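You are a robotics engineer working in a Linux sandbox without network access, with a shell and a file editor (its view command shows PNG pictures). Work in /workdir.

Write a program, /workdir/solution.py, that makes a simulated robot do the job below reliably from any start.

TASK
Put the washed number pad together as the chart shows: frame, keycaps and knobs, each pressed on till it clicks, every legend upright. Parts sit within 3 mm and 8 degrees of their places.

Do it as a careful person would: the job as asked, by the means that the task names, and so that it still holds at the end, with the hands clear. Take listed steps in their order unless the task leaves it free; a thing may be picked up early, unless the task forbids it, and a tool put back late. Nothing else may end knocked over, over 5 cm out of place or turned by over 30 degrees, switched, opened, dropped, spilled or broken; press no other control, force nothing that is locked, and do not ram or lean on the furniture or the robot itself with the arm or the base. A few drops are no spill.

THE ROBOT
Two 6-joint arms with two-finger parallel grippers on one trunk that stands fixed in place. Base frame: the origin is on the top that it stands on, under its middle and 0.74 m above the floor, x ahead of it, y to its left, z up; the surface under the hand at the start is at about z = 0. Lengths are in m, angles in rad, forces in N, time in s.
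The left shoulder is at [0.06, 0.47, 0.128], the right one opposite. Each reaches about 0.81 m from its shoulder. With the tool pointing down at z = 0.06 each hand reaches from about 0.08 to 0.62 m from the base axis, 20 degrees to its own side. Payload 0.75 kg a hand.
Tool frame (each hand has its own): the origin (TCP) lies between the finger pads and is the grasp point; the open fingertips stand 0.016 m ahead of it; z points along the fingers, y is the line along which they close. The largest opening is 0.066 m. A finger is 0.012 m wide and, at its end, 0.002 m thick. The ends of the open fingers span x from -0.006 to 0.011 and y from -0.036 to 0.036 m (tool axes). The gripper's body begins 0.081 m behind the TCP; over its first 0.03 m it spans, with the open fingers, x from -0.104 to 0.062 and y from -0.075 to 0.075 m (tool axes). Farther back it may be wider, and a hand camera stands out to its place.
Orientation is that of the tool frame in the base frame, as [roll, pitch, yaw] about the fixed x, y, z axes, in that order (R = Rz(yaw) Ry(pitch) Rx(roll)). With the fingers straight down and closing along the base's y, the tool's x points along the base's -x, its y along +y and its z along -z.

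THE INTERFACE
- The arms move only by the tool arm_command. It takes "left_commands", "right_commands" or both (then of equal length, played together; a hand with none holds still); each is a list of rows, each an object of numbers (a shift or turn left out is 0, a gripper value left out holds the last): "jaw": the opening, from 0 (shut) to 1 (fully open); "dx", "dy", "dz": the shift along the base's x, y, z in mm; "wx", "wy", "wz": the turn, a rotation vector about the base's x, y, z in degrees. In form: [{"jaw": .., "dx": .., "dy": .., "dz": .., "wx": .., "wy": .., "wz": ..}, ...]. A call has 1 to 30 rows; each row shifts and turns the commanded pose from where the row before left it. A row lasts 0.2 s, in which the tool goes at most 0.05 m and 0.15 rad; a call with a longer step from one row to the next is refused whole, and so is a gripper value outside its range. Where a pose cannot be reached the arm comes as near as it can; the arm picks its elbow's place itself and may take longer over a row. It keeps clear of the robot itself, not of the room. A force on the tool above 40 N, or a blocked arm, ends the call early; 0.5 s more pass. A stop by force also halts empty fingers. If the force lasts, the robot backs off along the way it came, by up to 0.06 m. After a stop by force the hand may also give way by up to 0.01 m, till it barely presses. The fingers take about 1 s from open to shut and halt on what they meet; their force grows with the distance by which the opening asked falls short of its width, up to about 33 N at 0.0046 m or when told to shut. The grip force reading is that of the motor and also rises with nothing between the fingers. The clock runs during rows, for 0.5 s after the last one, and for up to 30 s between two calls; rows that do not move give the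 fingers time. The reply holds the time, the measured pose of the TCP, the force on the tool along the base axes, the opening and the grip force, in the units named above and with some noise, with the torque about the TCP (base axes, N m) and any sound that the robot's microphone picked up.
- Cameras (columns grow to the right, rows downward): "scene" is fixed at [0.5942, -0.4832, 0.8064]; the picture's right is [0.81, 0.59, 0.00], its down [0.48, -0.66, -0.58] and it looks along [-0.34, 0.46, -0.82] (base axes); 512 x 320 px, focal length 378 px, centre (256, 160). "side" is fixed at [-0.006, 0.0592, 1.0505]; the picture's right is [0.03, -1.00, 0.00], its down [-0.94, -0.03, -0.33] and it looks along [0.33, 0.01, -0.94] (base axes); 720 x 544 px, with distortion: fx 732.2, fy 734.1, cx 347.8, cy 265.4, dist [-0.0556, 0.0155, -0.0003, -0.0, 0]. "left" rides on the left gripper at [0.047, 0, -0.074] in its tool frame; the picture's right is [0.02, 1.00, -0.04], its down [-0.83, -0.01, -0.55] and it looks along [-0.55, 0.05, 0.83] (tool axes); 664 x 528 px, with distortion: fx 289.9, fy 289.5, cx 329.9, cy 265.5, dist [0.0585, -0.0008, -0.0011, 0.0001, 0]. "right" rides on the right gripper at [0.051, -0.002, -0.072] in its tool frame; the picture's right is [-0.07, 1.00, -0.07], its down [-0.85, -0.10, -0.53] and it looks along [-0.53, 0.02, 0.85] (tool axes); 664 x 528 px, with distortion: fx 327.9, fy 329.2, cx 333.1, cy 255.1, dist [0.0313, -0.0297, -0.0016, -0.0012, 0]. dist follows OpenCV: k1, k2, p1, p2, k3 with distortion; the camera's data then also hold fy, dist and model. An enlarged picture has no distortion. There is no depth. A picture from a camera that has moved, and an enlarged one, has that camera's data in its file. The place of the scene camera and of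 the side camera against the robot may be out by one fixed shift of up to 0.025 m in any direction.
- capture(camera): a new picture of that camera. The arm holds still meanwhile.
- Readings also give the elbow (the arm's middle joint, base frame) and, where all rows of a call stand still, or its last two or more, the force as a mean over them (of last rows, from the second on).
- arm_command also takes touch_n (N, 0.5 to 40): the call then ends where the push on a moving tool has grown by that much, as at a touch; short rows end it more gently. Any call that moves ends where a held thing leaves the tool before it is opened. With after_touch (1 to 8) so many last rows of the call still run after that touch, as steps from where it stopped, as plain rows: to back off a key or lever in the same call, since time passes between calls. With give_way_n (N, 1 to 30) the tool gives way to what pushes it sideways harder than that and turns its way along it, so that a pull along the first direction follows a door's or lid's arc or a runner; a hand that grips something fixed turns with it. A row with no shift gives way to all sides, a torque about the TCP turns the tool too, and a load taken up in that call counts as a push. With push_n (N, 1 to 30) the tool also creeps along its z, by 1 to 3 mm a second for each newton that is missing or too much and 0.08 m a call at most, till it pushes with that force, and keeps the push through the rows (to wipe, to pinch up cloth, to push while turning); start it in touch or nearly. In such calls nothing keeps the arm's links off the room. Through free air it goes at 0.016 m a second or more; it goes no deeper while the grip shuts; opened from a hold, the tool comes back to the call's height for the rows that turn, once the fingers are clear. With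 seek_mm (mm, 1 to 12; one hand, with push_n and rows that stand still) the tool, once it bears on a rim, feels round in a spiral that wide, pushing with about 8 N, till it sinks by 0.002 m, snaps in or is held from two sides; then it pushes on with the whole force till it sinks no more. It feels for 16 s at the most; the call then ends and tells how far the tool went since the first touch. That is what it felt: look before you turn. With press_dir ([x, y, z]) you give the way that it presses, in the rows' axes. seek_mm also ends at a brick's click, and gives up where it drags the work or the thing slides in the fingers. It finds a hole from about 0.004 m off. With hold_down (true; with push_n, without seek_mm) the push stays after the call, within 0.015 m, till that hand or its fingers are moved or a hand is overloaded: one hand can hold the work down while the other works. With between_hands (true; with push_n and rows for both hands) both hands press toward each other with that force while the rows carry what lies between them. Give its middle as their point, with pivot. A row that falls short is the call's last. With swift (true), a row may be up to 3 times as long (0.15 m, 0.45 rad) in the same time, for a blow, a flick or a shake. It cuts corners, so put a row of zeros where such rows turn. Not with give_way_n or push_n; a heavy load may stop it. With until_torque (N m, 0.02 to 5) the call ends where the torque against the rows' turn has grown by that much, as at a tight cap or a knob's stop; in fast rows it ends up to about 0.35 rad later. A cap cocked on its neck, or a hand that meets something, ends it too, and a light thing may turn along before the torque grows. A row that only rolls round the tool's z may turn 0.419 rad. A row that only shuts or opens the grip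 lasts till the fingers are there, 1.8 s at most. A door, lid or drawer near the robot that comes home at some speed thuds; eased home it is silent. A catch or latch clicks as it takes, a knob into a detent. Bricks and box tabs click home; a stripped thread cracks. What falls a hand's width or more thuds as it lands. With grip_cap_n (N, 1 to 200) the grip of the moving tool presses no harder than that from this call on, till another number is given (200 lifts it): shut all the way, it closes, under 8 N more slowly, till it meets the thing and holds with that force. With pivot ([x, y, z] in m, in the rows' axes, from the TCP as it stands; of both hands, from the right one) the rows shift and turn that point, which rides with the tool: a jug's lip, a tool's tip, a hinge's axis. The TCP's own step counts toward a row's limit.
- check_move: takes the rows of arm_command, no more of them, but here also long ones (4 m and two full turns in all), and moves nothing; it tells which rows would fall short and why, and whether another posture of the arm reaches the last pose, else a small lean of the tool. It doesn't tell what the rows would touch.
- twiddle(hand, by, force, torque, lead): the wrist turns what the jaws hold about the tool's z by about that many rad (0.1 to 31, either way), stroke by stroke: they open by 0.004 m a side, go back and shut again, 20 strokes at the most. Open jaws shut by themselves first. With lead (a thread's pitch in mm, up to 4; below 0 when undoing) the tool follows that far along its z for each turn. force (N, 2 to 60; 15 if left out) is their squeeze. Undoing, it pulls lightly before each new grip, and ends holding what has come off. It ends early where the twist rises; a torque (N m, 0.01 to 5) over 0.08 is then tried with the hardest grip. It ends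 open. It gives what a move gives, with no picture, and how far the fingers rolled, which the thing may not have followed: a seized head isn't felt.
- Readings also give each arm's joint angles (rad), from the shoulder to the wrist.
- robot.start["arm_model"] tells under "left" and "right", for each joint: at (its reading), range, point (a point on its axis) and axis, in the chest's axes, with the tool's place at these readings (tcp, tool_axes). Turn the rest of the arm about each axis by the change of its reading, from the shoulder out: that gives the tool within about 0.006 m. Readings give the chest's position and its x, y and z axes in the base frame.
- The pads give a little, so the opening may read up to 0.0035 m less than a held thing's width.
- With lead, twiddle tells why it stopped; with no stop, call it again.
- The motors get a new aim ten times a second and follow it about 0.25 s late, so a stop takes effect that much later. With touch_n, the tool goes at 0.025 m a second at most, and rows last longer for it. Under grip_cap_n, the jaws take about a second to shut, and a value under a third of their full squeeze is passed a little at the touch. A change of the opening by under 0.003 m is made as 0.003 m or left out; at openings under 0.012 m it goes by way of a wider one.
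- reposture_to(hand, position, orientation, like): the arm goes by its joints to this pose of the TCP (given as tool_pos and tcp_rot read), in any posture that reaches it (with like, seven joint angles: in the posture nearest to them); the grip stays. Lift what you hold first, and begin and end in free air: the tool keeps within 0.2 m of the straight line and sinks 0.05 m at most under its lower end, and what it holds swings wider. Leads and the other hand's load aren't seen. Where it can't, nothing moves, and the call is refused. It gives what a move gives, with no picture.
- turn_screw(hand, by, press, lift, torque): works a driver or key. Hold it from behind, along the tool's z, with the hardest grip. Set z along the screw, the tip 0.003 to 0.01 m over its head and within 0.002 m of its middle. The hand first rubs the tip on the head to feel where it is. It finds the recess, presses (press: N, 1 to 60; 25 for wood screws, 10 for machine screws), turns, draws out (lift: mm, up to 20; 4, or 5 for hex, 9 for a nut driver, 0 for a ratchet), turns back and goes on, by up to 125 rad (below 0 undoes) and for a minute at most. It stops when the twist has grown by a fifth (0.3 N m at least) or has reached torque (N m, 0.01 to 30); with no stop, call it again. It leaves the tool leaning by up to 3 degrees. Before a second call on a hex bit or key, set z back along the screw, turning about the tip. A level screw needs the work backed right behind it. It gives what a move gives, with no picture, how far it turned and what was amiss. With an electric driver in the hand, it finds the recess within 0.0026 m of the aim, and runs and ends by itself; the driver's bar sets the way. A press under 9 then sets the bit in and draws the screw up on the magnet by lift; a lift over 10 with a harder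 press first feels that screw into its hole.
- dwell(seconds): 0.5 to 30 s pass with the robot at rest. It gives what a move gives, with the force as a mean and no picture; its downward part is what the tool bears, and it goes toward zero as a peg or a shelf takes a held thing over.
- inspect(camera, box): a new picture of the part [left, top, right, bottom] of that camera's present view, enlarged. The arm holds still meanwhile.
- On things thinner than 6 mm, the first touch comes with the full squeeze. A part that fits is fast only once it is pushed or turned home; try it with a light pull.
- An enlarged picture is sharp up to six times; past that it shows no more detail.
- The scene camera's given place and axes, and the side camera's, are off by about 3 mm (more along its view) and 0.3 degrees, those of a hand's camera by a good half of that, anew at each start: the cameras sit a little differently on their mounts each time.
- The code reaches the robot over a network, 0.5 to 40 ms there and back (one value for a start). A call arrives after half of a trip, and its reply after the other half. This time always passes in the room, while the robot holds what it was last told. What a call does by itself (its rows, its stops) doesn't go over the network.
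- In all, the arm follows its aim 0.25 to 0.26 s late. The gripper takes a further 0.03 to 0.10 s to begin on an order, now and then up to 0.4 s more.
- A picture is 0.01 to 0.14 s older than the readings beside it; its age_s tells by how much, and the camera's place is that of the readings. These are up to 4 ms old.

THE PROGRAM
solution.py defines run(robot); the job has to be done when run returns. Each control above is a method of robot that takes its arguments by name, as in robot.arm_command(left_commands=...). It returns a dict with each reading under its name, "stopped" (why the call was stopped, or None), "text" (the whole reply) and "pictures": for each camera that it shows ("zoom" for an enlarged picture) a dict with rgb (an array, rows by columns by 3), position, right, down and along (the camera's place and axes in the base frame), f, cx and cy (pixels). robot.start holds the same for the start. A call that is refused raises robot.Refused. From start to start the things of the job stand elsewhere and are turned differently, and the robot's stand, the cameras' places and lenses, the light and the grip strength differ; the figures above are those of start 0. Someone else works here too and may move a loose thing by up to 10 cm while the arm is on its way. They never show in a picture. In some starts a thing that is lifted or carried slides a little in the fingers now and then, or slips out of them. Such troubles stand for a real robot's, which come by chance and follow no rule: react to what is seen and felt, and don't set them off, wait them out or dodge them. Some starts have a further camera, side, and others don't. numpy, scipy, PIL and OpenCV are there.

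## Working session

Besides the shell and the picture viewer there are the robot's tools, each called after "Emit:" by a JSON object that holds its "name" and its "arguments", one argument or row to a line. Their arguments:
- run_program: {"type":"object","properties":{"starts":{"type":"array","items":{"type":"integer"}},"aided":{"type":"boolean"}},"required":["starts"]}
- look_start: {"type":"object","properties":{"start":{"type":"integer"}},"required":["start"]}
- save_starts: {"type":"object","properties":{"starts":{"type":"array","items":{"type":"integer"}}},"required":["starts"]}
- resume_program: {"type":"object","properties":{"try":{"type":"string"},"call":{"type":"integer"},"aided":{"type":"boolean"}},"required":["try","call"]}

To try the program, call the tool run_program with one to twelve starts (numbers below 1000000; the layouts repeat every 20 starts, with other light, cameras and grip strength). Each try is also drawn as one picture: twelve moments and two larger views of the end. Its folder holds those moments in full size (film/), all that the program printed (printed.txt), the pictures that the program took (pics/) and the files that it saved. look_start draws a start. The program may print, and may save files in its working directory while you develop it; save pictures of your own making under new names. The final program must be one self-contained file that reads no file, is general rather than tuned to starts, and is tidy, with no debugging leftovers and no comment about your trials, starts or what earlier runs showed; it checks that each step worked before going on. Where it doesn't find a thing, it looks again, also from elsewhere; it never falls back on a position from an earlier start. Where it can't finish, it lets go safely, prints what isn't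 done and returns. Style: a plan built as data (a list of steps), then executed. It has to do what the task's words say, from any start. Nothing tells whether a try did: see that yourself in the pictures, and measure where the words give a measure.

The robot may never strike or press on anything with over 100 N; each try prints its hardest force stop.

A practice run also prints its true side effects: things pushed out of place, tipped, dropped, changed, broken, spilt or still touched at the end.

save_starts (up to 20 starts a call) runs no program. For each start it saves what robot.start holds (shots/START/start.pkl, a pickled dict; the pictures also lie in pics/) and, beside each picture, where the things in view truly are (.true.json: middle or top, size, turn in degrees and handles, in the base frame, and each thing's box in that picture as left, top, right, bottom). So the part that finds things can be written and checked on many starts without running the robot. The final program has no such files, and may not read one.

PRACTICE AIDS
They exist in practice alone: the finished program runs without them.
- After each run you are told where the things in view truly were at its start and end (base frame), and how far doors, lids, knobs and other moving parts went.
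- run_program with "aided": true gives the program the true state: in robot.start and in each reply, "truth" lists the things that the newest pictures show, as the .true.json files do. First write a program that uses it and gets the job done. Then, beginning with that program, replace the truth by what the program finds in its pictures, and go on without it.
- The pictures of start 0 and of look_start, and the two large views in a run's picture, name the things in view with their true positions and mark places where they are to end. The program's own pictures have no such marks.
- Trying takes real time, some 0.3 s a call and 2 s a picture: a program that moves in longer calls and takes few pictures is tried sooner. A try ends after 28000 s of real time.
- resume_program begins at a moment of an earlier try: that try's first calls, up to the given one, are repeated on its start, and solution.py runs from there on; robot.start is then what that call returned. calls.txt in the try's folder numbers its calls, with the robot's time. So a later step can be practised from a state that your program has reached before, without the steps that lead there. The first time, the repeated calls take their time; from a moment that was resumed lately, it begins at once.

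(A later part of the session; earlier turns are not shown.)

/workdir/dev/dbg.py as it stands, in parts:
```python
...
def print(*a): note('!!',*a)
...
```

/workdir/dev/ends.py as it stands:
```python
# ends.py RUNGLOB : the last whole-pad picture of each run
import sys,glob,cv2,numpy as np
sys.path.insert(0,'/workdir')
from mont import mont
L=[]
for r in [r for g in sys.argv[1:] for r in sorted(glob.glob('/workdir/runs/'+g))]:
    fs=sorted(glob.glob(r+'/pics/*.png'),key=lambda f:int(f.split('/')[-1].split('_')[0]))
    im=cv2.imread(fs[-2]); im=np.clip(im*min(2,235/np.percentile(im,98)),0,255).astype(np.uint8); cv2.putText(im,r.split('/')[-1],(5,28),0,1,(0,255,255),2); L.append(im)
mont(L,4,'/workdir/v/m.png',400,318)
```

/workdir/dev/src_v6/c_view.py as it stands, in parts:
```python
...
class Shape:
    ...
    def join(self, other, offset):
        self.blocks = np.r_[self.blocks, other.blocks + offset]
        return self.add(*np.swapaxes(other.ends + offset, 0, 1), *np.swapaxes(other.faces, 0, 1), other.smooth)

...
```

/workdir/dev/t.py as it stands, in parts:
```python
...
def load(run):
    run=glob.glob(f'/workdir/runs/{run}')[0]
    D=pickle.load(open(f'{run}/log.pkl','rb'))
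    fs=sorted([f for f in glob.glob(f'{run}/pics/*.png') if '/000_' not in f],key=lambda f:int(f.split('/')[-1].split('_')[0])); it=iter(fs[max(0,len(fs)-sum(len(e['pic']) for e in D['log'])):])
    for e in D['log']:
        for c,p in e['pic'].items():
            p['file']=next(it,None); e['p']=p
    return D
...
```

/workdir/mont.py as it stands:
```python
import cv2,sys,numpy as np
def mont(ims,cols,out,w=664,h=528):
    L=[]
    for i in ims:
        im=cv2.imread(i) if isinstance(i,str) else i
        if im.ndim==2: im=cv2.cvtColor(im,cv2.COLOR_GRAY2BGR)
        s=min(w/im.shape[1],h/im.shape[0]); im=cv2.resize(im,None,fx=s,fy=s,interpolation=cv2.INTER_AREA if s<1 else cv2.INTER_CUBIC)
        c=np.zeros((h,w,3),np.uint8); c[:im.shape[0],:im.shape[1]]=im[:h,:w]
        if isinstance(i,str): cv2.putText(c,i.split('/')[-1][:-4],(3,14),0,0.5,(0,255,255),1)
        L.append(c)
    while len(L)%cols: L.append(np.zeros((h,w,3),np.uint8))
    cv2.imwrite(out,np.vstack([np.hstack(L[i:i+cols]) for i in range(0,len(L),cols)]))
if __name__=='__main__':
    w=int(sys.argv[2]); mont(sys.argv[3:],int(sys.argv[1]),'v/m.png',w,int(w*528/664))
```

View /workdir/v/m.png

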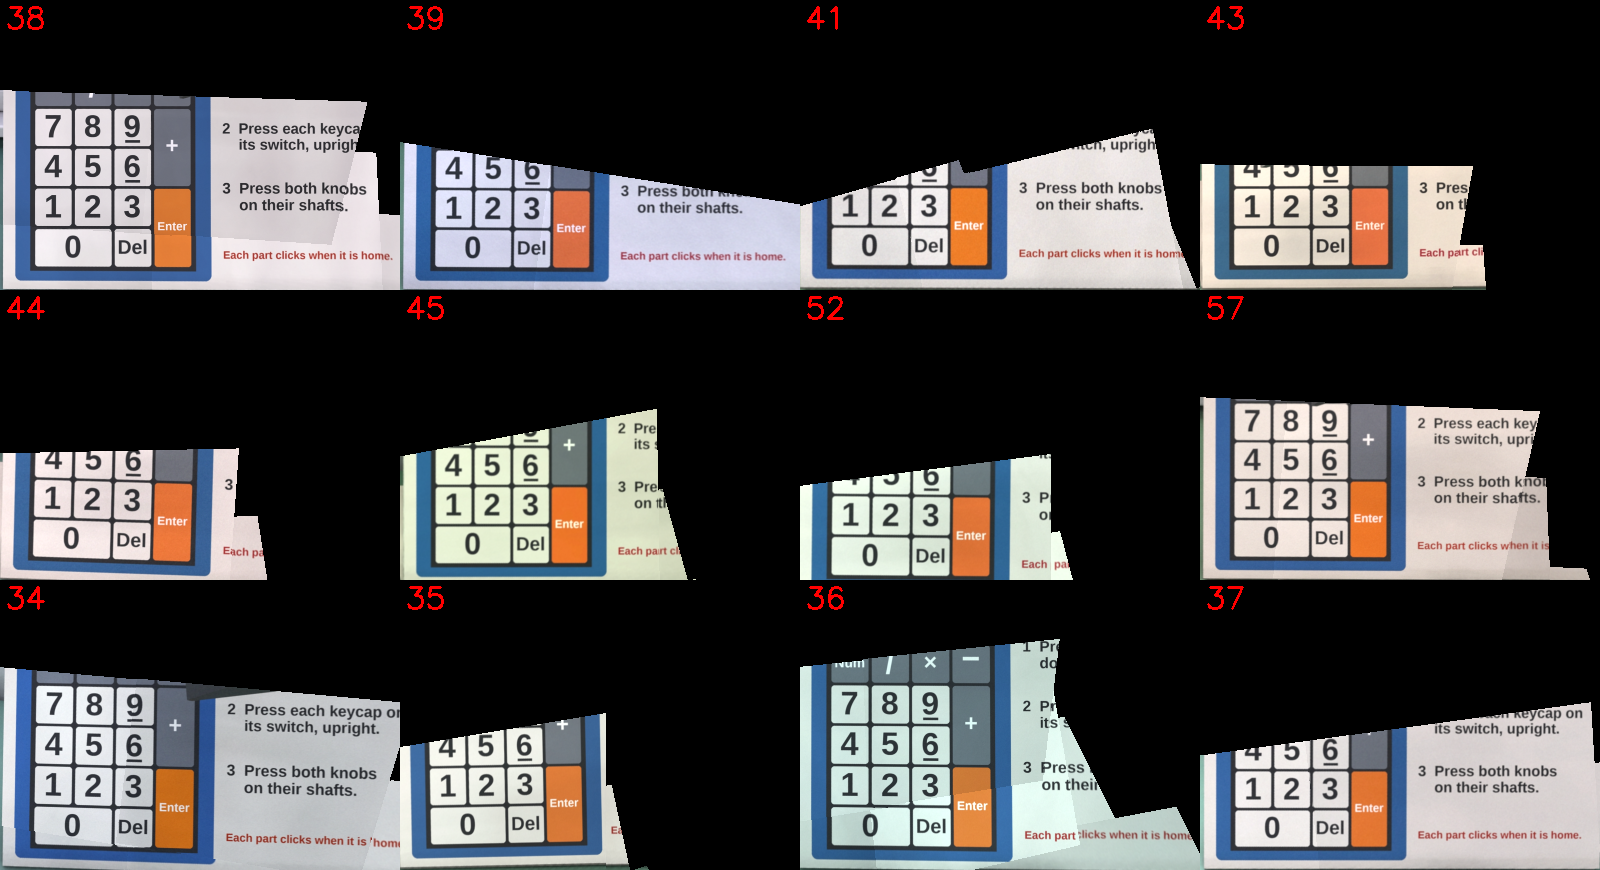

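Emit:
{"name": "run_program", "arguments": {
  "starts": [46,47,48,49,50,51,40,42]
}}

```text
start 46: the program ran to its end; ended at 1494 s after 1212 calls; force stops 2, the hardest at 40 N; side effects: none; picture: runs/031_start46/film.png
truly, at the start (base frame, m): number pad middle [0.37, 0.016, 0.018], turned -78.0 degrees; top frame middle [0.431, 0.198, 0.002], turned 125.0 degrees; num lock keycap middle [0.357, 0.354, 0.005], turned -135.0 degrees; divide keycap middle [0.27, 0.197, 0.005], turned -151.0 degrees; times keycap middle [0.457, -0.05, 0.005], turned -49.0 degrees; minus keycap middle [0.44, -0.217, 0.005], turned -69.0 degrees; seven keycap middle [0.209, 0.003, 0.005], turned -120.0 degrees; eight keycap middle [0.246, -0.066, 0.005], turned -163.0 degrees; nine keycap middle [0.317, -0.114, 0.005], turned -61.0 degrees; plus keycap middle [0.282, -0.334, 0.005], turned -43.0 degrees; four keycap middle [0.215, 0.275, 0.005], turned -56.0 degrees; five keycap middle [0.115, 0.28, 0.005], turned -9.0 degrees; six keycap middle [0.394, -0.106, 0.005], turned -93.0 degrees; one keycap middle [0.325, 0.139, 0.005], turned 138.0 degrees; two keycap middle [0.082, 0.202, 0.005], turned 161.0 degrees; three keycap middle [0.414, -0.174, 0.005], turned -121.0 degrees
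truly, at the end (base frame, m): number pad middle [0.368, 0.024, 0.018], turned -78.0 degrees; top frame middle [0.368, 0.024, 0.025], turned -78.0 degrees; num lock keycap middle [0.388, 0.058, 0.033], turned 102.0 degrees; divide keycap middle [0.392, 0.039, 0.033], turned 101.0 degrees; times keycap middle [0.396, 0.02, 0.033], turned 102.0 degrees; minus keycap middle [0.4, 0.001, 0.033], turned 102.0 degrees; seven keycap middle [0.369, 0.054, 0.033], turned 102.0 degrees; eight keycap middle [0.373, 0.035, 0.033], turned 102.0 degrees; nine keycap middle [0.377, 0.016, 0.033], turned 102.0 degrees; plus keycap middle [0.371, -0.005, 0.033], turned 102.0 degrees; five keycap middle [0.354, 0.031, 0.033], turned 102.0 degrees; six keycap middle [0.358, 0.012, 0.033], turned 102.0 degrees; one keycap middle [0.331, 0.046, 0.033], turned 102.0 degrees; two keycap middle [0.335, 0.027, 0.033], turned 102.0 degrees; three keycap middle [0.339, 0.008, 0.033], turned 102.0 degrees; enter keycap middle [0.334, -0.013, 0.033], turned 102.0 degrees
not fast []

start 47: the program ran to its end; ended at 1363 s after 1121 calls; force stops 0; side effects: none; picture: runs/031_start47/film.png
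truly, at the start (base frame, m): number pad middle [0.345, -0.089, 0.012], turned -100.0 degrees; top frame middle [0.384, 0.082, -0.003], turned -80.0 degrees; num lock keycap middle [0.456, -0.188, -0.001], turned 97.0 degrees; divide keycap middle [0.185, 0.196, -0.001], turned -27.0 degrees; times keycap middle [0.285, -0.378, -0.001], turned 165.0 degrees; minus keycap middle [0.252, 0.209, -0.001], turned -13.0 degrees; seven keycap middle [0.187, -0.2, -0.001], turned -86.0 degrees; eight keycap middle [0.483, -0.066, -0.001], turned -66.0 degrees; nine keycap middle [0.33, 0.235, -0.001], turned -107.0 degrees; plus keycap middle [0.471, -0.431, -0.001], turned -106.0 degrees; four keycap middle [0.307, -0.255, -0.001], turned 22.0 degrees; five keycap middle [0.103, -0.029, -0.001], turned 154.0 degrees; six keycap middle [0.415, -0.184, -0.001], turned 107.0 degrees; one keycap middle [0.185, -0.314, -0.001], turned 87.0 degrees; two keycap middle [0.237, -0.092, -0.001], turned -18.0 degrees; three keycap middle [0.162, -0.113, -0.001], turned 35.0 degrees
truly, at the end (base frame, m): number pad middle [0.347, -0.082, 0.012], turned -100.0 degrees; top frame middle [0.347, -0.082, 0.018], turned -100.0 degrees; num lock keycap middle [0.376, -0.059, 0.027], turned 81.0 degrees; divide keycap middle [0.373, -0.078, 0.027], turned 80.0 degrees; times keycap middle [0.37, -0.096, 0.027], turned 80.0 degrees; minus keycap middle [0.367, -0.114, 0.027], turned 80.0 degrees; seven keycap middle [0.358, -0.056, 0.027], turned 80.0 degrees; eight keycap middle [0.355, -0.074, 0.027], turned 81.0 degrees; nine keycap middle [0.352, -0.093, 0.027], turned 81.0 degrees; plus keycap middle [0.339, -0.109, 0.027], turned 80.0 degrees; four keycap middle [0.34, -0.053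, 0.027], turned 81.0 degrees; five keycap middle [0.337, -0.071, 0.027], turned 80.0 degrees; six keycap middle [0.334, -0.089, 0.027], turned 80.0 degrees; one keycap middle [0.322, -0.05, 0.027], turned 80.0 degrees; two keycap middle [0.319, -0.068, 0.027], turned 81.0 degrees; three keycap middle [0.315, -0.086, 0.027], turned 80.0 degrees
not fast []

start 48: the program ran to its end; ended at 1384 s after 1166 calls; force stops 1, the hardest at 40 N; side effects: none; picture: runs/031_start48/film.png
truly, at the start (base frame, m): number pad middle [0.335, -0.024, 0.014], turned 180.0 degrees; top frame middle [0.321, 0.147, -0.001], turned 131.0 degrees; num lock keycap middle [0.428, 0.023, 0.001], turned -98.0 degrees; divide keycap middle [0.266, 0.264, 0.001], turned 157.0 degrees; times keycap middle [0.404, -0.131, 0.001], turned -11.0 degrees; minus keycap middle [0.334, 0.346, 0.001], turned 108.0 degrees; seven keycap middle [0.233, -0.077, 0.001], turned -90.0 degrees; eight keycap middle [0.365, -0.3, 0.001], turned -4.0 degrees; nine keycap middle [0.393, 0.275, 0.001], turned 77.0 degrees; plus keycap middle [0.445, -0.402, 0.001], turned 62.0 degrees; four keycap middle [0.264, -0.17, 0.001], turned -49.0 degrees; five keycap middle [0.427, -0.084, 0.001], turned -135.0 degrees; six keycap middle [0.374, -0.225, 0.001], turned -104.0 degrees; one keycap middle [0.495, -0.257, 0.001], turned -44.0 degrees; two keycap middle [0.237, -0.013, 0.001], turned 100.0 degrees; three keycap middle [0.544, -0.168, 0.001], turned 82.0 degrees
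truly, at the end (base frame, m): number pad middle [0.332, -0.029, 0.014], turned -180.0 degrees; top frame middle [0.332, -0.029, 0.02], turned -180.0 degrees; num lock keycap middle [0.36, -0.054, 0.028], turned 1.0 degrees; divide keycap middle [0.342, -0.054, 0.028], turned 1.0 degrees; times keycap middle [0.324, -0.054, 0.028], turned 0.0 degrees; minus keycap middle [0.305, -0.054, 0.028], turned 0.0 degrees; seven keycap middle [0.36, -0.035, 0.028], turned 0.0 degrees; eight keycap middle [0.342, -0.036, 0.028], turned 1.0 degrees; nine keycap middle [0.323, -0.036, 0.028], turned 0.0 degrees; plus keycap middle [0.305, -0.027, 0.028], turned 1.0 degrees; four keycap middle [0.36, -0.017, 0.028], turned 0.0 degrees; five keycap middle [0.341, -0.017, 0.028], turned 1.0 degrees; six keycap middle [0.323, -0.018, 0.028], turned 1.0 degrees; one keycap middle [0.36, 0.001, 0.028], turned 0.0 degrees; two keycap middle [0.341, 0.001, 0.028], turned 1.0 degrees; three keycap middle [0.323, 0.001, 0.028], turned 1.0 degrees
not fast []

start 49: the program ran to its end; ended at 1335 s after 1075 calls; force stops 1, the hardest at 40 N; side effects: none; picture: runs/031_start49/film.png
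truly, at the start (base frame, m): number pad middle [0.371, 0.005, 0.01], turned 108.0 degrees; top frame middle [0.432, 0.261, -0.005], turned 100.0 degrees; num lock keycap middle [0.37, 0.141, -0.003], turned -107.0 degrees; divide keycap middle [0.202, 0.321, -0.003], turned -126.0 degrees; times keycap middle [0.222, -0.052, -0.003], turned 4.0 degrees; minus keycap middle [0.325, 0.299, -0.003], turned 76.0 degrees; seven keycap middle [0.198, 0.148, -0.003], turned 122.0 degrees; eight keycap middle [0.505, -0.125, -0.003], turned -77.0 degrees; nine keycap middle [0.288, 0.151, -0.003], turned 48.0 degrees; plus keycap middle [0.236, -0.206, -0.003], turned -59.0 degrees; four keycap middle [0.208, -0.315, -0.003], turned 127.0 degrees; five keycap middle [0.396, -0.125, -0.003], turned 20.0 degrees; six keycap middle [0.479, -0.306, -0.003], turned 85.0 degrees; one keycap middle [0.395, -0.082, -0.003], turned -65.0 degrees; two keycap middle [0.504, 0.155, -0.003], turned 90.0 degrees; three keycap middle [0.444, 0.113, -0.003], turned 52.0 degrees
truly, at the end (base frame, m): number pad middle [0.367, 0.0, 0.01], turned 108.0 degrees; top frame middle [0.367, 0.0, 0.017], turned 108.0 degrees; num lock keycap middle [0.352, -0.034, 0.025], turned -72.0 degrees; divide keycap middle [0.346, -0.017, 0.025], turned -72.0 degrees; times keycap middle [0.34, 0.001, 0.025], turned -72.0 degrees; minus keycap middle [0.334, 0.018, 0.025], turned -71.0 degrees; seven keycap middle [0.369, -0.028, 0.025], turned -72.0 degrees; eight keycap middle [0.363, -0.011, 0.025], turned -71.0 degrees; nine keycap middle [0.357, 0.007, 0.025], turned -72.0 degrees; plus keycap middle [0.36, 0.027, 0.025], turned -72.0 degrees; four keycap middle [0.387, -0.023, 0.025],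 turned -72.0 degrees; five keycap middle [0.381, -0.005, 0.025], turned -72.0 degrees; six keycap middle [0.375, 0.013, 0.025], turned -71.0 degrees; one keycap middle [0.404, -0.017, 0.025], turned -71.0 degrees; two keycap middle [0.398, 0.001, 0.025], turned -72.0 degrees; three keycap middle [0.393, 0.018, 0.025], turned -72.0 degrees
not fast []

start 50: the program ran to its end; ended at 1433 s after 1646 calls; force stops 1, the hardest at 40 N; side effects: none; picture: runs/031_start50/film.png
truly, at the start (base frame, m): number pad middle [0.304, -0.05, 0.017], turned -92.0 degrees; top frame middle [0.333, 0.098, 0.002], turned -161.0 degrees; num lock keycap middle [0.174, -0.326, 0.004], turned -9.0 degrees; divide keycap middle [0.339, -0.402, 0.004], turned -58.0 degrees; times keycap middle [0.162, 0.163, 0.004], turned 14.0 degrees; minus keycap middle [0.184, -0.124, 0.004], turned 90.0 degrees; seven keycap middle [0.233, -0.416, 0.004], turned 25.0 degrees; eight keycap middle [0.456, -0.413, 0.004], turned 78.0 degrees; nine keycap middle [0.331, -0.209, 0.004], turned 127.0 degrees; plus keycap middle [0.181, 0.341, 0.004], turned 53.0 degrees; four keycap middle [0.265, -0.125, 0.004], turned -37.0 degrees; five keycap middle [0.229, 0.03, 0.004], turned -150.0 degrees; six keycap middle [0.12, 0.259, 0.004], turned 70.0 degrees; one keycap middle [0.094, -0.129, 0.004], turned -57.0 degrees; two keycap middle [0.154, 0.023, 0.004], turned 36.0 degrees; three keycap middle [0.173, 0.209, 0.004], turned -112.0 degrees
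truly, at the end (base frame, m): number pad middle [0.302, -0.045, 0.017], turned -95.0 degrees; top frame middle [0.302, -0.045, 0.023], turned -95.0 degrees; num lock keycap middle [0.329, -0.02, 0.031], turned 86.0 degrees; divide keycap middle [0.328, -0.038, 0.031], turned 85.0 degrees; times keycap middle [0.326, -0.056, 0.031], turned 85.0 degrees; minus keycap middle [0.325, -0.074, 0.031], turned 85.0 degrees; seven keycap middle [0.311, -0.019, 0.031], turned 85.0 degrees; eight keycap middle [0.31, -0.037, 0.031], turned 85.0 degrees; nine keycap middle [0.308, -0.055, 0.031], turned 85.0 degrees; plus keycap middle [0.297, -0.072, 0.031], turned 86.0 degrees; four keycap middle [0.293, -0.017, 0.031], turned 86.0 degrees; five keycap middle [0.292, -0.035, 0.031], turned 85.0 degrees; six keycap middle [0.29, -0.053, 0.031], turned 85.0 degrees; one keycap middle [0.275, -0.016, 0.031], turned 85.0 degrees; two keycap middle [0.274, -0.034, 0.031], turned 85.0 degrees; three keycap middle [0.272, -0.052, 0.031], turned 85.0 degrees
not fast []

start 51: the program ran to its end; ended at 1278 s after 1057 calls; force stops 0; side effects: none; picture: runs/031_start51/film.png
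truly, at the start (base frame, m): number pad middle [0.333, -0.008, 0.008], turned -94.0 degrees; top frame middle [0.376, 0.134, -0.006], turned 44.0 degrees; num lock keycap middle [0.409, -0.368, -0.004], turned 5.0 degrees; divide keycap middle [0.287, -0.151, -0.004], turned -49.0 degrees; times keycap middle [0.44, -0.137, -0.004], turned 97.0 degrees; minus keycap middle [0.299, 0.3, -0.004], turned -78.0 degrees; seven keycap middle [0.169, -0.023, -0.004], turned -88.0 degrees; eight keycap middle [0.153, 0.259, -0.004], turned 171.0 degrees; nine keycap middle [0.328, -0.117, -0.004], turned -37.0 degrees; plus keycap middle [0.354, -0.338, -0.004], turned 6.0 degrees; four keycap middle [0.343, -0.222, -0.004], turned -75.0 degrees; five keycap middle [0.373, -0.164, -0.004], turned 19.0 degrees; six keycap middle [0.262, -0.337, -0.004], turned -97.0 degrees; one keycap middle [0.239, -0.13, -0.004], turned 34.0 degrees; two keycap middle [0.483, -0.185, -0.004], turned 17.0 degrees; three keycap middle [0.048, -0.186, -0.004], turned 145.0 degrees
truly, at the end (base frame, m): number pad middle [0.337, -0.003, 0.008], turned -94.0 degrees; top frame middle [0.337, -0.003, 0.014], turned -95.0 degrees; num lock keycap middle [0.363, 0.022, 0.022], turned 85.0 degrees; divide keycap middle [0.361, 0.004, 0.022], turned 86.0 degrees; times keycap middle [0.36, -0.013, 0.022], turned 85.0 degrees; minus keycap middle [0.358, -0.031, 0.022], turned 86.0 degrees; seven keycap middle [0.345, 0.023, 0.022], turned 85.0 degrees; eight keycap middle [0.344, 0.005, 0.022], turned 85.0 degrees; nine keycap middle [0.342, -0.012, 0.022], turned 85.0 degrees; plus keycap middle [0.332, -0.029, 0.022], turned 86.0 degrees; four keycap middle [0.327, 0.024, 0.022],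 turned 86.0 degrees; five keycap middle [0.326, 0.007, 0.022], turned 86.0 degrees; six keycap middle [0.325, -0.011, 0.022], turned 86.0 degrees; one keycap middle [0.31, 0.026, 0.022], turned 86.0 degrees; two keycap middle [0.308, 0.008, 0.022], turned 86.0 degrees; three keycap middle [0.307, -0.009, 0.022], turned 86.0 degrees
not fast []

start 40: the program ran to its end; ended at 1608 s after 1481 calls; force stops 2, the hardest at 40 N; side effects: none; picture: runs/031_start40/film.png
truly, at the start (base frame, m): number pad middle [0.43, 0.009, 0.019], turned -7.0 degrees; top frame middle [0.482, 0.345, 0.004], turned -153.0 degrees; num lock keycap middle [0.47, -0.195, 0.006], turned -10.0 degrees; divide keycap middle [0.313, 0.26, 0.006], turned 16.0 degrees; times keycap middle [0.332, -0.15, 0.006], turned -154.0 degrees; minus keycap middle [0.211, -0.18, 0.006], turned 72.0 degrees; seven keycap middle [0.422, -0.269, 0.006], turned -101.0 degrees; eight keycap middle [0.274, -0.046, 0.006], turned 155.0 degrees; nine keycap middle [0.323, 0.206, 0.006], turned 76.0 degrees; plus keycap middle [0.432, -0.133, 0.006], turned -164.0 degrees; four keycap middle [0.135, 0.372, 0.006], turned -36.0 degrees; five keycap middle [0.426, -0.311, 0.006], turned 9.0 degrees; six keycap middle [0.099, -0.069, 0.006], turned 157.0 degrees; one keycap middle [0.16, -0.241, 0.006], turned -111.0 degrees; two keycap middle [0.273, 0.105, 0.006], turned -130.0 degrees; three keycap middle [0.316, 0.139, 0.006], turned 134.0 degrees
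truly, at the end (base frame, m): number pad middle [0.427, 0.015, 0.019], turned -12.0 degrees; top frame middle [0.427, 0.015, 0.026], turned -12.0 degrees; num lock keycap middle [0.405, 0.046, 0.034], turned 168.0 degrees; divide keycap middle [0.423, 0.042, 0.034], turned 168.0 degrees; times keycap middle [0.441, 0.038, 0.034], turned 168.0 degrees; minus keycap middle [0.46, 0.034, 0.034], turned 168.0 degrees; seven keycap middle [0.401, 0.027, 0.034], turned 168.0 degrees; eight keycap middle [0.419, 0.023, 0.034], turned 168.0 degrees; nine keycap middle [0.438, 0.019, 0.034], turned 168.0 degrees; plus keycap middle [0.454, 0.006, 0.034], turned 169.0 degrees; four keycap middle [0.397, 0.009, 0.034], turned 167.0 degrees; five keycap middle [0.415, 0.005, 0.034], turned 168.0 degrees; six keycap middle [0.434, 0.001, 0.034], turned 168.0 degrees; one keycap middle [0.393, -0.01, 0.034], turned 168.0 degrees; two keycap middle [0.411, -0.013, 0.034], turned 168.0 degrees; three keycap middle [0.43, -0.017, 0.034], turned 168.0 degrees
not fast []

start 42: the program ran to its end; ended at 1329 s after 1204 calls; force stops 2, the hardest at 40 N; side effects: none; picture: runs/031_start42/film.png
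truly, at the start (base frame, m): number pad middle [0.286, 0.012, 0.014], turned -98.0 degrees; top frame middle [0.316, 0.204, -0.001], turned -90.0 degrees; num lock keycap middle [0.203, -0.305, 0.001], turned 77.0 degrees; divide keycap middle [0.268, 0.091, 0.001], turned -104.0 degrees; times keycap middle [0.377, -0.023, 0.001], turned 168.0 degrees; minus keycap middle [0.254, -0.211, 0.001], turned -48.0 degrees; seven keycap middle [0.128, 0.08, 0.001], turned 42.0 degrees; eight keycap middle [0.183, -0.069, 0.001], turned 166.0 degrees; nine keycap middle [0.223, 0.099, 0.001], turned -131.0 degrees; plus keycap middle [0.152, -0.338, 0.001], turned -137.0 degrees; four keycap middle [0.108, -0.196, 0.001], turned 61.0 degrees; five keycap middle [0.249, -0.16, 0.001], turned 61.0 degrees; six keycap middle [0.047, 0.321, 0.001], turned -150.0 degrees; one keycap middle [0.075, -0.036, 0.001], turned -141.0 degrees; two keycap middle [0.312, -0.124, 0.001], turned 20.0 degrees; three keycap middle [0.234, 0.378, 0.001], turned 15.0 degrees
truly, at the end (base frame, m): number pad middle [0.284, 0.019, 0.014], turned -98.0 degrees; top frame middle [0.284, 0.019, 0.02], turned -98.0 degrees; num lock keycap middle [0.312, 0.042, 0.028], turned 82.0 degrees; divide keycap middle [0.31, 0.024, 0.028], turned 82.0 degrees; times keycap middle [0.307, 0.007, 0.028], turned 81.0 degrees; minus keycap middle [0.305, -0.011, 0.028], turned 81.0 degrees; seven keycap middle [0.295, 0.044, 0.028], turned 82.0 degrees; eight keycap middle [0.292, 0.027, 0.028], turned 82.0 degrees; nine keycap middle [0.29, 0.009, 0.028], turned 82.0 degrees; plus keycap middle [0.278, -0.007, 0.028], turned 82.0 degrees; four keycap middle [0.277, 0.047, 0.028], turned 82.0 degrees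; five keycap middle [0.275, 0.029, 0.028], turned 82.0 degrees; six keycap middle [0.272, 0.012, 0.028], turned 81.0 degrees; one keycap middle [0.259, 0.049, 0.028], turned 82.0 degrees; two keycap middle [0.257, 0.032, 0.028], turned 82.0 degrees; three keycap middle [0.254, 0.014, 0.028], turned 82.0 degrees
not fast []
```

```bash
cd /workdir/dev; cat > q.sh <<'EOF'
for r in ../runs/$1_*; do echo "== $r"; grep -n '!!\|pop\|left the tool\|thud\|stock missing \[.[^ ]\|Error' $r/notes.txt | cut -c1-110; done; python3 s9.py "$1*"
EOF
bash q.sh 031
```

```text
== ../runs/031_start40
10:[130]    arm_command stopped in row 1 (left hand): the held thing left the tool; the commanded pose is now 
11:[130] !! the left arm stopped: stopped in row 1 (left hand): the held thing left the tool; the commanded po
308:[588] !! the left arm stopped: out of reach
361:[651] !! the left arm stopped: out of reach
988:[1481] !! The number pad is together.
== ../runs/031_start42
799:[1204] !! The number pad is together.
== ../runs/031_start46
43:[171] !! Num isn't where it was
80:[288] !! / is turned otherwise than it seemed
808:[1212] !! The number pad is together.
== ../runs/031_start47
727:[1121] !! The number pad is together.
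== ../runs/031_start48
687:[1002] !! left knob isn't where it was
759:[1166] !! The number pad is together.
== ../runs/031_start49
105:[263] !! x isn't where it was
707:[1075] !! The number pad is together.
== ../runs/031_start50
347:[595] !! 1 isn't where it was
1140:[1646] !! The number pad is together.
== ../runs/031_start51
142:[304] !! 7 isn't where it was
715:[1057] !! The number pad is together.
031 40 / |l0 h4.6/r0:29@1.2 h4.9/r0:19@-2.7* T5.3
031 40 4 |l18 !! |l26 !! |l26 h7.6/r-4:29@-1.4 h7.2/r-5:24S@-1.1* T6.0
031 40 1 |r0 h3.8/r-0:19S@1.3 h3.9/r-0:9@-1.1* T5.7
031 40 3 |r18 h6.1/r-5:9@1.7 h6.2/r-5:14@-0.9* T5.7
031 42 3 |l0 h3.6/r-5:24S@-0.4 h3.5/r-5:19S@-0.2 h3.5/r-4:29@0.0 T6.0 T6.9 top:14@0.9* T4.4
031 46 2 |l0 h4.2/r-5:29@0.3 h4.3/r-4:29@0.3 h4.3/r-4:24S@0.5 T5.4 T7.3 top:4@2.1* T5.9
031 46 Del |r0 h6.4/r4:24S@0.2 h6.5/r4:29@0.3 h6.5/r4:29@0.1 T6.3 T6.5 top:4@1.0* T5.9
031 47 4 |r0 h3.4/r0:9@1.8 h3.5/r0:14@-1.2* T6.0
031 48 x |r0 h3.9/r0:9@1.6 h3.8/r0:9@-1.6* T5.3
031 48 6 |r0 h4.1/r-5:9@1.5 h4.1/r-5:19@-1.2* T5.0
031 48 3 |r10 h4.9/r-4:19S@0.6 h5.0/r-4:19@-1.3* T5.6
031 48 + |r0 h3.7/r4:29@1.1 h3.5/r4:19@-1.5* T5.5
031 48 Enter |r0 h3.4/r-6:29@-0.2 h3.5/r-5:24@-0.9* T6.0
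031 49 9 |l0 h5.0/r4:9@1.9 h5.1/r4:19@-1.5* T5.4
031 49 Enter |l0 h4.1/r-5:9@1.6 h4.1/r-5:19@-1.0* T6.3
031 50 5 |r0 h3.8/r-5:9@2.5 h4.1/r-5:14@-1.4* T5.3
031 50 6 |l0 h3.8/r5:19S@1.0 h3.8/r5:24@-1.2* T5.9
031 51 x |r0 h3.4/r-0:9@1.4 h3.4/r-0:19@-1.6* T5.3
031 51 9 |r0 h3.7/r5:9@2.4 h3.7/r5:14@-2.2* T5.6
```

```bash
cd /workdir/dev && python3 ends.py '031*'; sed -n 3,22p ../runs/031_start40/notes.txt | cut -c1-130; echo ...; sed -n '292,312p;352,362p' ../runs/031_start40/notes.txt | cut -c1-200; echo; sed -n 68,84p ../runs/031_start46/notes.txt | cut -c1-130; python3 s6.py 031_start50 | cut -c1-200
```

```text
[115] ===== frame t 40.76
[115] choose left at [476.0 352.0 0.0] pt [-43.7 24.8 1.0] lean 0 cost 0.00 1.05 None
[121]    see True [-4.6 1.5 1.5 0.1 0.1 -3.0] share 0.99
[124]     settle [0.8 -0.2 -0.9] -> [0.5 -0.2 -0.0] [-0.3 -0.5 -0.3] 1
[125]     gap 0.00 8.40
[126]    see True [-0.2 0.1 0.3 0.1 0.2 0.0] share 0.89
[126]    held [-43.5 24.4 1.2] roll 0.65
[130]    arm_command stopped in row 1 (left hand): the held thing left the tool; the commanded pose is now the measured one ['stop
[130] !! the left arm stopped: stopped in row 1 (left hand): the held thing left the tool; the commanded pose is now the measured 
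[197] stock missing [] s 0.99 unknown [305.5 607.4] [420.9 613.2] [460.4 279.3] [484.8 615.2] [489.9 23.3] [507.8 403.6] [521.2 34
[197] choose left at [478.0 352.0 0.0] pt [-43.7 24.8 1.0] lean 0 cost 0.00 1.05 None
[202]    see True [-2.3 1.8 1.4 0.1 0.1 -2.3] share 0.99
[205]     settle [-0.3 0.4 -1.1] -> [0.5 0.0 0.3] [-0.1 -0.1 0.1] 1
[206]     gap 0.00 8.40
[207]    see True [0.2 0.0 0.3 0.1 0.1 -0.1] share 0.88
[207]    held [-43.5 24.0 -0.3] roll 0.09
[208]     gap 13.88 14.40
[209]     settle [0.3 -1.1 1.3] -> [0.5 -0.1 0.5] [-0.3 -0.5 0.3] 1
[210]     gap 0.00 8.40
[211]    see True [0.3 0.2 -0.1 0.1 0.2 -0.1] share 0.87
...
[569]    check_move None ["left hand would fall short: row 14, 15, 16, 17 (row 14: the arm would meet the robot's body; short by 0.007 m and 0.035 rad; no clear posture reaches the last pose from here
[570]    check_move None ["left hand would fall short: row 14, 15, 16 (row 14: the arm would meet the robot's body; short by 0.007 m and 0.017 rad; no clear posture reaches the last pose from here)"]
[571]    check_move None ["left hand would fall short: row 15, 16, 17 (row 15: the arm would meet the robot's body; short by 0.006 m and 0.017 rad; no clear posture reaches the last pose from here)"]
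[572]    check_move None ["left hand would fall short: row 26, 27, 28 (row 26: the arm would meet the robot's body; short by 0.003 m and 0.035 rad; no clear posture reaches the last pose from here)"]
[573]    check_move None ["left hand would fall short: row 26, 27, 28 (row 26: the arm would meet the robot's body; short by 0.004 m and 0.07 rad; no clear posture reaches the last pose from here)"]
[574]    check_move None ["left hand would fall short: row 26, 27, 28 (row 26: the arm would meet the robot's body; short by 0.003 m and 0.035 rad; no clear posture reaches the last pose from here)"]
[575]    check_move None ["left hand would fall short: row 27, 28 (row 27: the arm would meet the robot's body; short by 0.032 m and 0.017 rad; no clear posture reaches the last pose from here)"]
[576]    check_move None ["left hand would fall short: row 22, 24, 25 (row 22: the arm would meet the robot's body; short by 0.003 m and 0.017 rad; no clear posture reaches the last pose from here; it
[577]    check_move None ["left hand would fall short: row 22, 24, 25 (row 22: the arm would meet the robot's body; short by 0.004 m and 0.035 rad; no clear posture reaches the last pose from here; it
[578]    check_move None ["left hand would fall short: row 22, 24 (row 22: the arm would meet the robot's body; short by 0.003 m and 0.017 rad; no clear posture reaches the last pose from here; it doe
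[579]    check_move None ["left hand would fall short: row 24, 25 (row 24: the arm would meet the robot's body; short by 0.027 m and 0.0 rad; no clear posture reaches the last pose from here; it does 
[580] choose left at [137.9 371.7 0.0] pt [0.0 0.0 5.6] lean 18 cost 2.43 3.22 None
[584]    see True [-0.5 0.2 -1.4 -0.2 0.2 -0.0] share 1.00
[585]    check_move None ["left hand would fall short: row 1, 2, 3, 4 (row 1: the arm would meet the robot's body; short by 0.003 m and 0.017 rad; no clear posture reaches the last pose from here)"]
[586]    check_move None ["left hand would fall short: row 2, 3, 4 (row 2: the arm would meet the robot's body; short by 0.005 m and 0.0 rad; no clear posture reaches the last pose from here)"]
[588]    arm_command None ["left hand out of reach, approached as far as the arm can: row 4 (row 4: the arm would meet the robot's body; short by 0.003 m and 0.0 rad)"]
[588] !! the left arm stopped: out of reach
[596]    check_move None ["left hand would fall short: row 1, 2, 3, 5, 6 (row 1: the arm would meet the robot's body; short by 0.006 m and 0.017 rad; no clear posture reaches the last pose from here)"
[597]    check_move None ["left hand would fall short: row 1, 2, 3, 5 (row 1: the arm would meet the robot's body; short by 0.005 m and 0.017 rad; no clear posture reaches the last pose from here)"]
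[598]    check_move None ["left hand would fall short: row 6 (row 6: the arm would meet the robot's body; short by 0.031 m and 0.0 rad; no clear posture reaches the last pose from here)"]
[599]    check_move None ["left hand would fall short: row 5, 7, 8 (row 5: the arm would meet the robot's body; short by 0.003 m and 0.0 rad; no clear posture reaches the last pose from here)"]
[639]    check_move None ["left hand would fall short: row 7 (row 7: the arm would meet the robot's body; short by 0.015 m and 0.0 rad; no clear posture reaches the last pose from here; it does with t
[640]    check_move None ["left hand would fall short: row 3, 5 (row 3: the arm would meet the robot's body; short by 0.006 m and 0.017 rad; another posture of the arm reaches the last pose)"]
[641]    check_move None ["left hand would fall short: row 2, 3, 5, 6 (row 2: the arm would meet the robot's body; short by 0.012 m and 0.017 rad; another posture of the arm reaches the last pose)"]
[642] choose left at [138.2 371.2 -1.4] pt [0.0 0.0 6.1] lean 26 cost 1.62 4.02 None
[643]    check_move None ["left hand would fall short: row 3 (row 3: the arm would meet the robot's body; short by 0.006 m and 0.017 rad; no clear posture reaches the last pose from here; it does with
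[644]    check_move None ["left hand would fall short: row 2, 3 (row 2: the arm would meet the robot's body; short by 0.012 m and 0.017 rad; no clear posture reaches the last pose from here; it does w
[648]    see True [0.4 -0.3 0.5 -0.0 0.0 -0.0] share 1.00
[649]    check_move None ["left hand would fall short: row 2, 3, 4 (row 2: the arm would meet the robot's body; short by 0.006 m and 0.0 rad; no clear posture reaches the last pose from here)"]
[651]    arm_command None ["left hand out of reach, approached as far as the arm can: row 4 (row 4: the arm would meet the robot's body; short by 0.003 m and 0.0 rad)"]
[651] !! the left arm stopped: out of reach
[659]    check_move None ["left hand would fall short: row 2, 3, 4, 6, 7 (row 2: the arm would meet the robot's body; short by 0.009 m and 0.07 rad; no clear posture reaches the last pose from here)"]

[265]     gap 18.30 18.20
[271]    pad True [-0.3 -0.3 -0.5 -0.1 -0.1 0.6] share 0.97
[272]    see True [-0.5 -0.4 -2.0 -0.3 -0.3 -0.2] share 0.93
[272]   on_seat True [-0.5 -0.3 4.7 -0.3 -0.3 -0.2]
[272] ===== / t 65.23
[272] choose left at [272.3 196.5 -6.1] pt [0.0 0.0 4.5] lean 0 cost 0.00 0.59 None
[276]    see True [1.6 -1.4 1.1 0.3 0.1 0.7] share 1.00
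[280]     settle [0.3 0.4 -0.8] -> [0.6 -0.8 0.6] [-0.7 -0.4 0.1] 2
[281]     gap 0.00 16.10
[282]    see True [-0.2 1.3 0.4 0.2 -0.1 0.3] share 1.00
[282]    held [-0.3 0.2 3.5] roll -0.64
[288]    see True [0.0 0.1 -0.5 4.1 -0.7 -179.9] share 1.00
[288] !! / is turned otherwise than it seemed
[293]     bear 2 [2.2 0.5 1.0] F [1.9 -0.6 9.0]
[294]     pressed [2.2 0.5 0.8] F [1.8 -0.2 1.0] drift [0.1 0.1 -0.1 0.0 -0.3 0.1]
[295]     gap 19.60 19.20
[299]    see True [-1.2 -1.6 0.2 0.1 -0.7 179.2] share 1.00
031_start50
frame  l0 h1.2 P snap P 
Num    r0 h3.3 (-0.3 -0.5 -1.2) snap P 
/      r0 h2.7 h4.0 snap P 
x      l-10 h5.1 snap P 
7      r0 h4.0 snap P 
8      r0 h4.6 snap P 
9      r0 h4.0 snap P 
4      r0 h3.5 snap P 
5      r0 h2.1 h8.4 h3.9 P snap P (-0.3 -0.7 -0.8) 
6      l0 h3.8 STOP P snap P 
1      r0 ! 1 isn't where it was r0 h3.9 snap P 
2      l0 h3.5 h5.3 h4.6 snap P 
3      l0 h3.7 snap P 
0      l35R h6.2 P l0 h4.0 snap P 
Del    r35R h6.2 P r0 h4.6 snap P 
-      r0 h2.4 h3.5 snap P 
+      l0R h3.4 h4.4 P r0 h3.8 snap P (0.9 0.0 -0.3) 
Enter  r0 h4.8 snap P 
left   r0 h5.7 h4.7 P snap P 
right  r0 h5.7 h4.9 P snap P 
right  ! The number pad is togeth 
```

View /workdir/v/m.png

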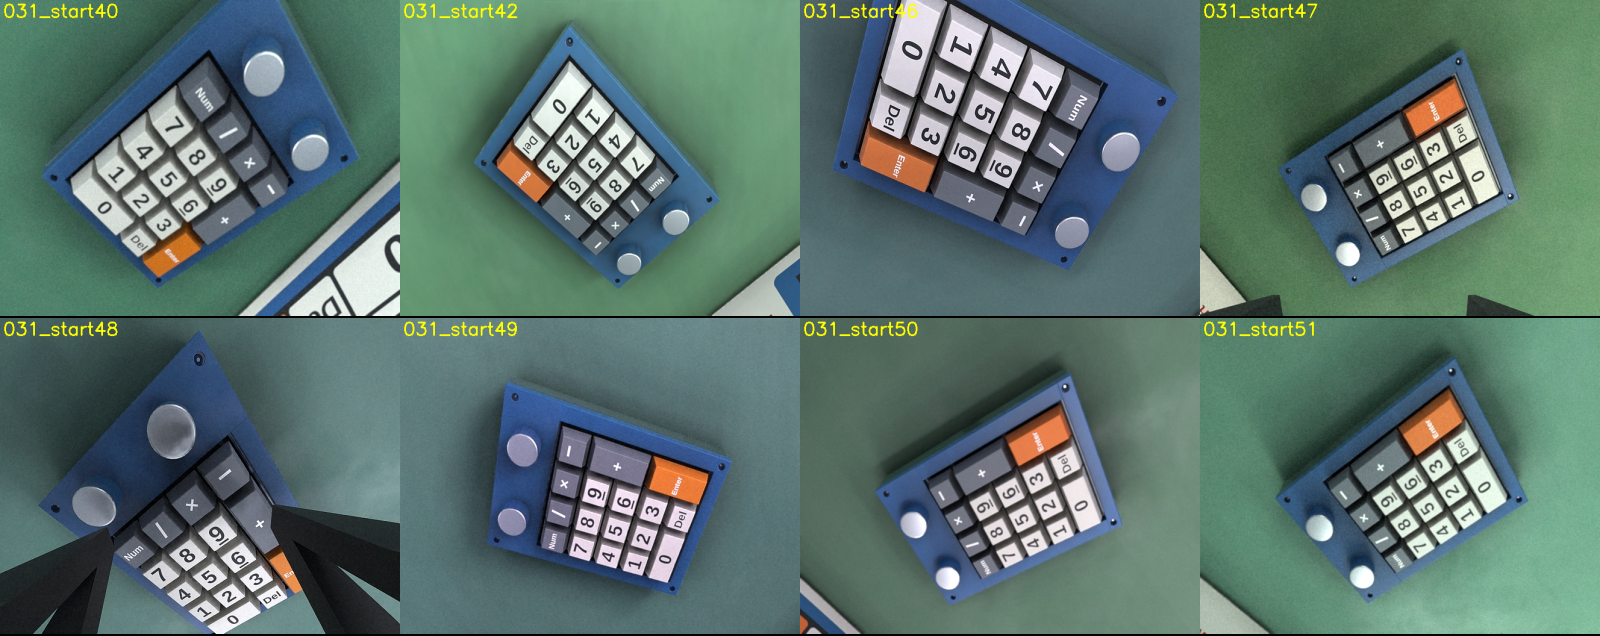

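```bash
cd /workdir/dev && grep -h " cal " ../runs/0{25,30,31}_*/notes.txt | sed 's/.* n /n /' | sort | awk '{printf "%s; ", $0}'; echo; cat > c9.py <<'EOF'
import glob,pickle
for r in sorted(glob.glob('/workdir/runs/025_*')+glob.glob('/workdir/runs/03[01]_*')):
    L=[e for e in pickle.load(open(r+'/log.pkl','rb'))['log'] if e['tag'] is None and e['n']>60 and e.get('fits')]
    print(r[-2:],''.join(e['arm'][0].upper() if e['fits'][-1][2]>.85 else e['arm'][0] for e in L),end='; ')
EOF
python3 c9.py; cd ..; cat src/[a-y]*_*.py > /tmp/s.py; echo; awk 'length>120{n++} END{print n}' /tmp/s.py; grep -n '.\{121,\}' src/*.py | cut -c1-200
```

```text
n 12 rms [0.9 0.7 0.7 1.8 2.1 0.4]; n 12 rms [0.9 1.1 0.8 1.8 1.8 1.0]; n 12 rms [1.0 0.7 1.1 1.4 1.9 0.7]; n 12 rms [1.0 1.0 1.7 1.8 2.9 0.8]; n 12 rms [1.1 0.9 1.0 2.2 1.9 0.5]; n 12 rms [1.1 1.1 0.7 1.1 1.1 0.4]; n 12 rms [1.2 0.7 0.9 2.2 1.5 0.2]; n 12 rms [1.2 0.9 1.0 1.2 1.7 0.6]; n 12 rms [1.2 1.0 1.1 0.7 1.3 0.3]; n 12 rms [1.2 1.0 1.4 2.3 2.3 0.6]; n 12 rms [1.2 1.1 1.9 3.1 3.4 0.7]; n 12 rms [1.2 1.2 1.1 1.8 2.6 0.6]; n 12 rms [1.2 1.2 1.3 2.4 1.8 0.5]; n 12 rms [1.2 1.4 1.1 2.1 2.0 0.5]; n 12 rms [1.3 1.1 2.2 3.3 2.6 0.4]; n 12 rms [1.4 1.0 1.9 1.3 2.4 0.5]; n 12 rms [1.4 1.3 1.6 1.5 2.8 0.6]; n 12 rms [1.4 1.4 1.0 1.0 0.9 0.7]; n 12 rms [1.6 1.1 1.1 1.6 1.8 0.5]; n 12 rms [1.6 1.3 2.4 2.8 2.4 0.7]; n 12 rms [1.6 1.6 1.3 1.8 1.7 1.0]; n 12 rms [1.6 1.6 1.4 1.5 2.1 0.6]; n 12 rms [1.6 1.6 2.4 3.2 1.4 0.4]; n 12 rms [1.7 1.8 1.3 2.2 1.5 0.5]; 
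20 LLLLLLLRRRRRR; 22 LLLLLLLRRRRRR; 26 LLLLLLLRRRRRR; 33 LLLLLLLRRRRRR; 34 LLLLLLLRRRRRR; 35 LLLLLLLRRRRRR; 36 RLLLLLLRRRRRR; 37 RLLLLLLRRRRRR; 38 RLLLLLLRRRRRR; 39 LLLLLLLRRRRRR; 41 LLLLLLLRRRRRR; 43 RLLLLLLRRRRRR; 44 RLLLLLLRRRRRR; 45 RLLLLLLRRRRRR; 52 RLLLLLLRRRRRR; 57 RLLLLLLRRRRRR; 40 LLLLLLLRRRRRR; 42 LLLLLLLRRRRRR; 46 LLLLLLLRRRRRR; 47 RLLLLLLRRRRRR; 48 RLLLLLLRRRRRR; 49 LLLLLLLRRRRRR; 50 RLLLLLLRRRRRR; 51 LLLLLLLRRRRRR; 
18
src/d_aparts.py:61:        self.height, self.rests, self.home, self.travel, self.leeway = np.array([height, rests, home, travel, leeway]) * unit
src/d_aparts.py:137:                poses += [fit([view], self.shape, farther(view, rough, factor, self.height), doubts(tilt_doubt), (4, 3))[0]
src/d_aparts.py:214:        seen, share = locate(view, self.shape, T, np.linspace(-turn, turn, 1 + 2 * int(turn / 4)) * DEG, radius, 0.04, 0.003)
src/d_aparts.py:258:        self.shape = Shape().add(*np.swapaxes(act(lying, edges.ends), 0, 1), *np.swapaxes(edges.faces @ R.T, 0, 1), edges.smooth)
src/d_arm.py:226:        goal = q - self.offsets + low + (high - low) * (1 + sinks) / 2 - self.jacobian(q, TIP)[2] * force / self.STIFFNESS
src/e_room.py:45:        furniture = min(self.from_chart(points).min(), self.from_chart(forearm).min() - 0.04, self.from_walls(points).min())
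src/f_survey.py:51:            bare, covered = (sample(mask.astype(np.float32), skewed, cv2.BORDER_CONSTANT) for mask in (self.bare, self.covered))
src/f_survey.py:59:        _, labels = cv2.connectedComponents(cv2.morphologyEx((behind > 0.5).astype(np.uint8), cv2.MORPH_CLOSE, np.ones((1, 5))))
src/f_survey.py:78:                cv2.fillConvexPoly(stencil, np.round((loop @ rz(yaw).T)[:, 1::-1] / self.GRAIN + 60).astype(np.int32), value)
src/f_survey.py:79:            score, middle = self.peak(cv2.filter2D(blue, -1, stencil / (stencil > 0).sum(), borderType=cv2.BORDER_CONSTANT))
src/g_bench.py:69:                   for way in heading + np.arange(8 if tilt else 1) * np.pi / 4 for turn in (0, 25, -25, 60, -60, 120, -120, 180)]
src/g_bench.py:96:            T, _ = locate(view, shape, farther(view, guess, factor, 0), np.arange(-turn, turn + 1, 5) * DEG, radius, 0.05, 0.06)
src/g_bench.py:206:        """Looks closely near these poses. Notes the parts that stand there; returns a toppled one like this, or None."""
src/h_job.py:18:        return act(T @ self.tool, [TIP + [x, side * (self.width / 2 + spare), 0] for side in (-1, 1) for x in (-0.006, 0.006)])
src/h_job.py:59:        """All ways to hold a part. Where a finger has to go between two caps, the hand rolls away from the other one."""
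src/h_job.py:300:        part.seated = self.see(arm, part, 6 * MM, 10) and self.on_seat(part, part.pose, 1.6 * MM, part.leeway + 0.5 * MM)
src/h_job.py:319:                    total = cost + self.strain(arm, tool(part.home)) + abs(lean) / (10 * DEG) + turn / 3 + self.doubt(part)
src/h_job.py:366:            guesses = [shift(*place) for place in sorted(self.unknown, key=lambda place: norm(place - part.lost_at))[:8]]
```

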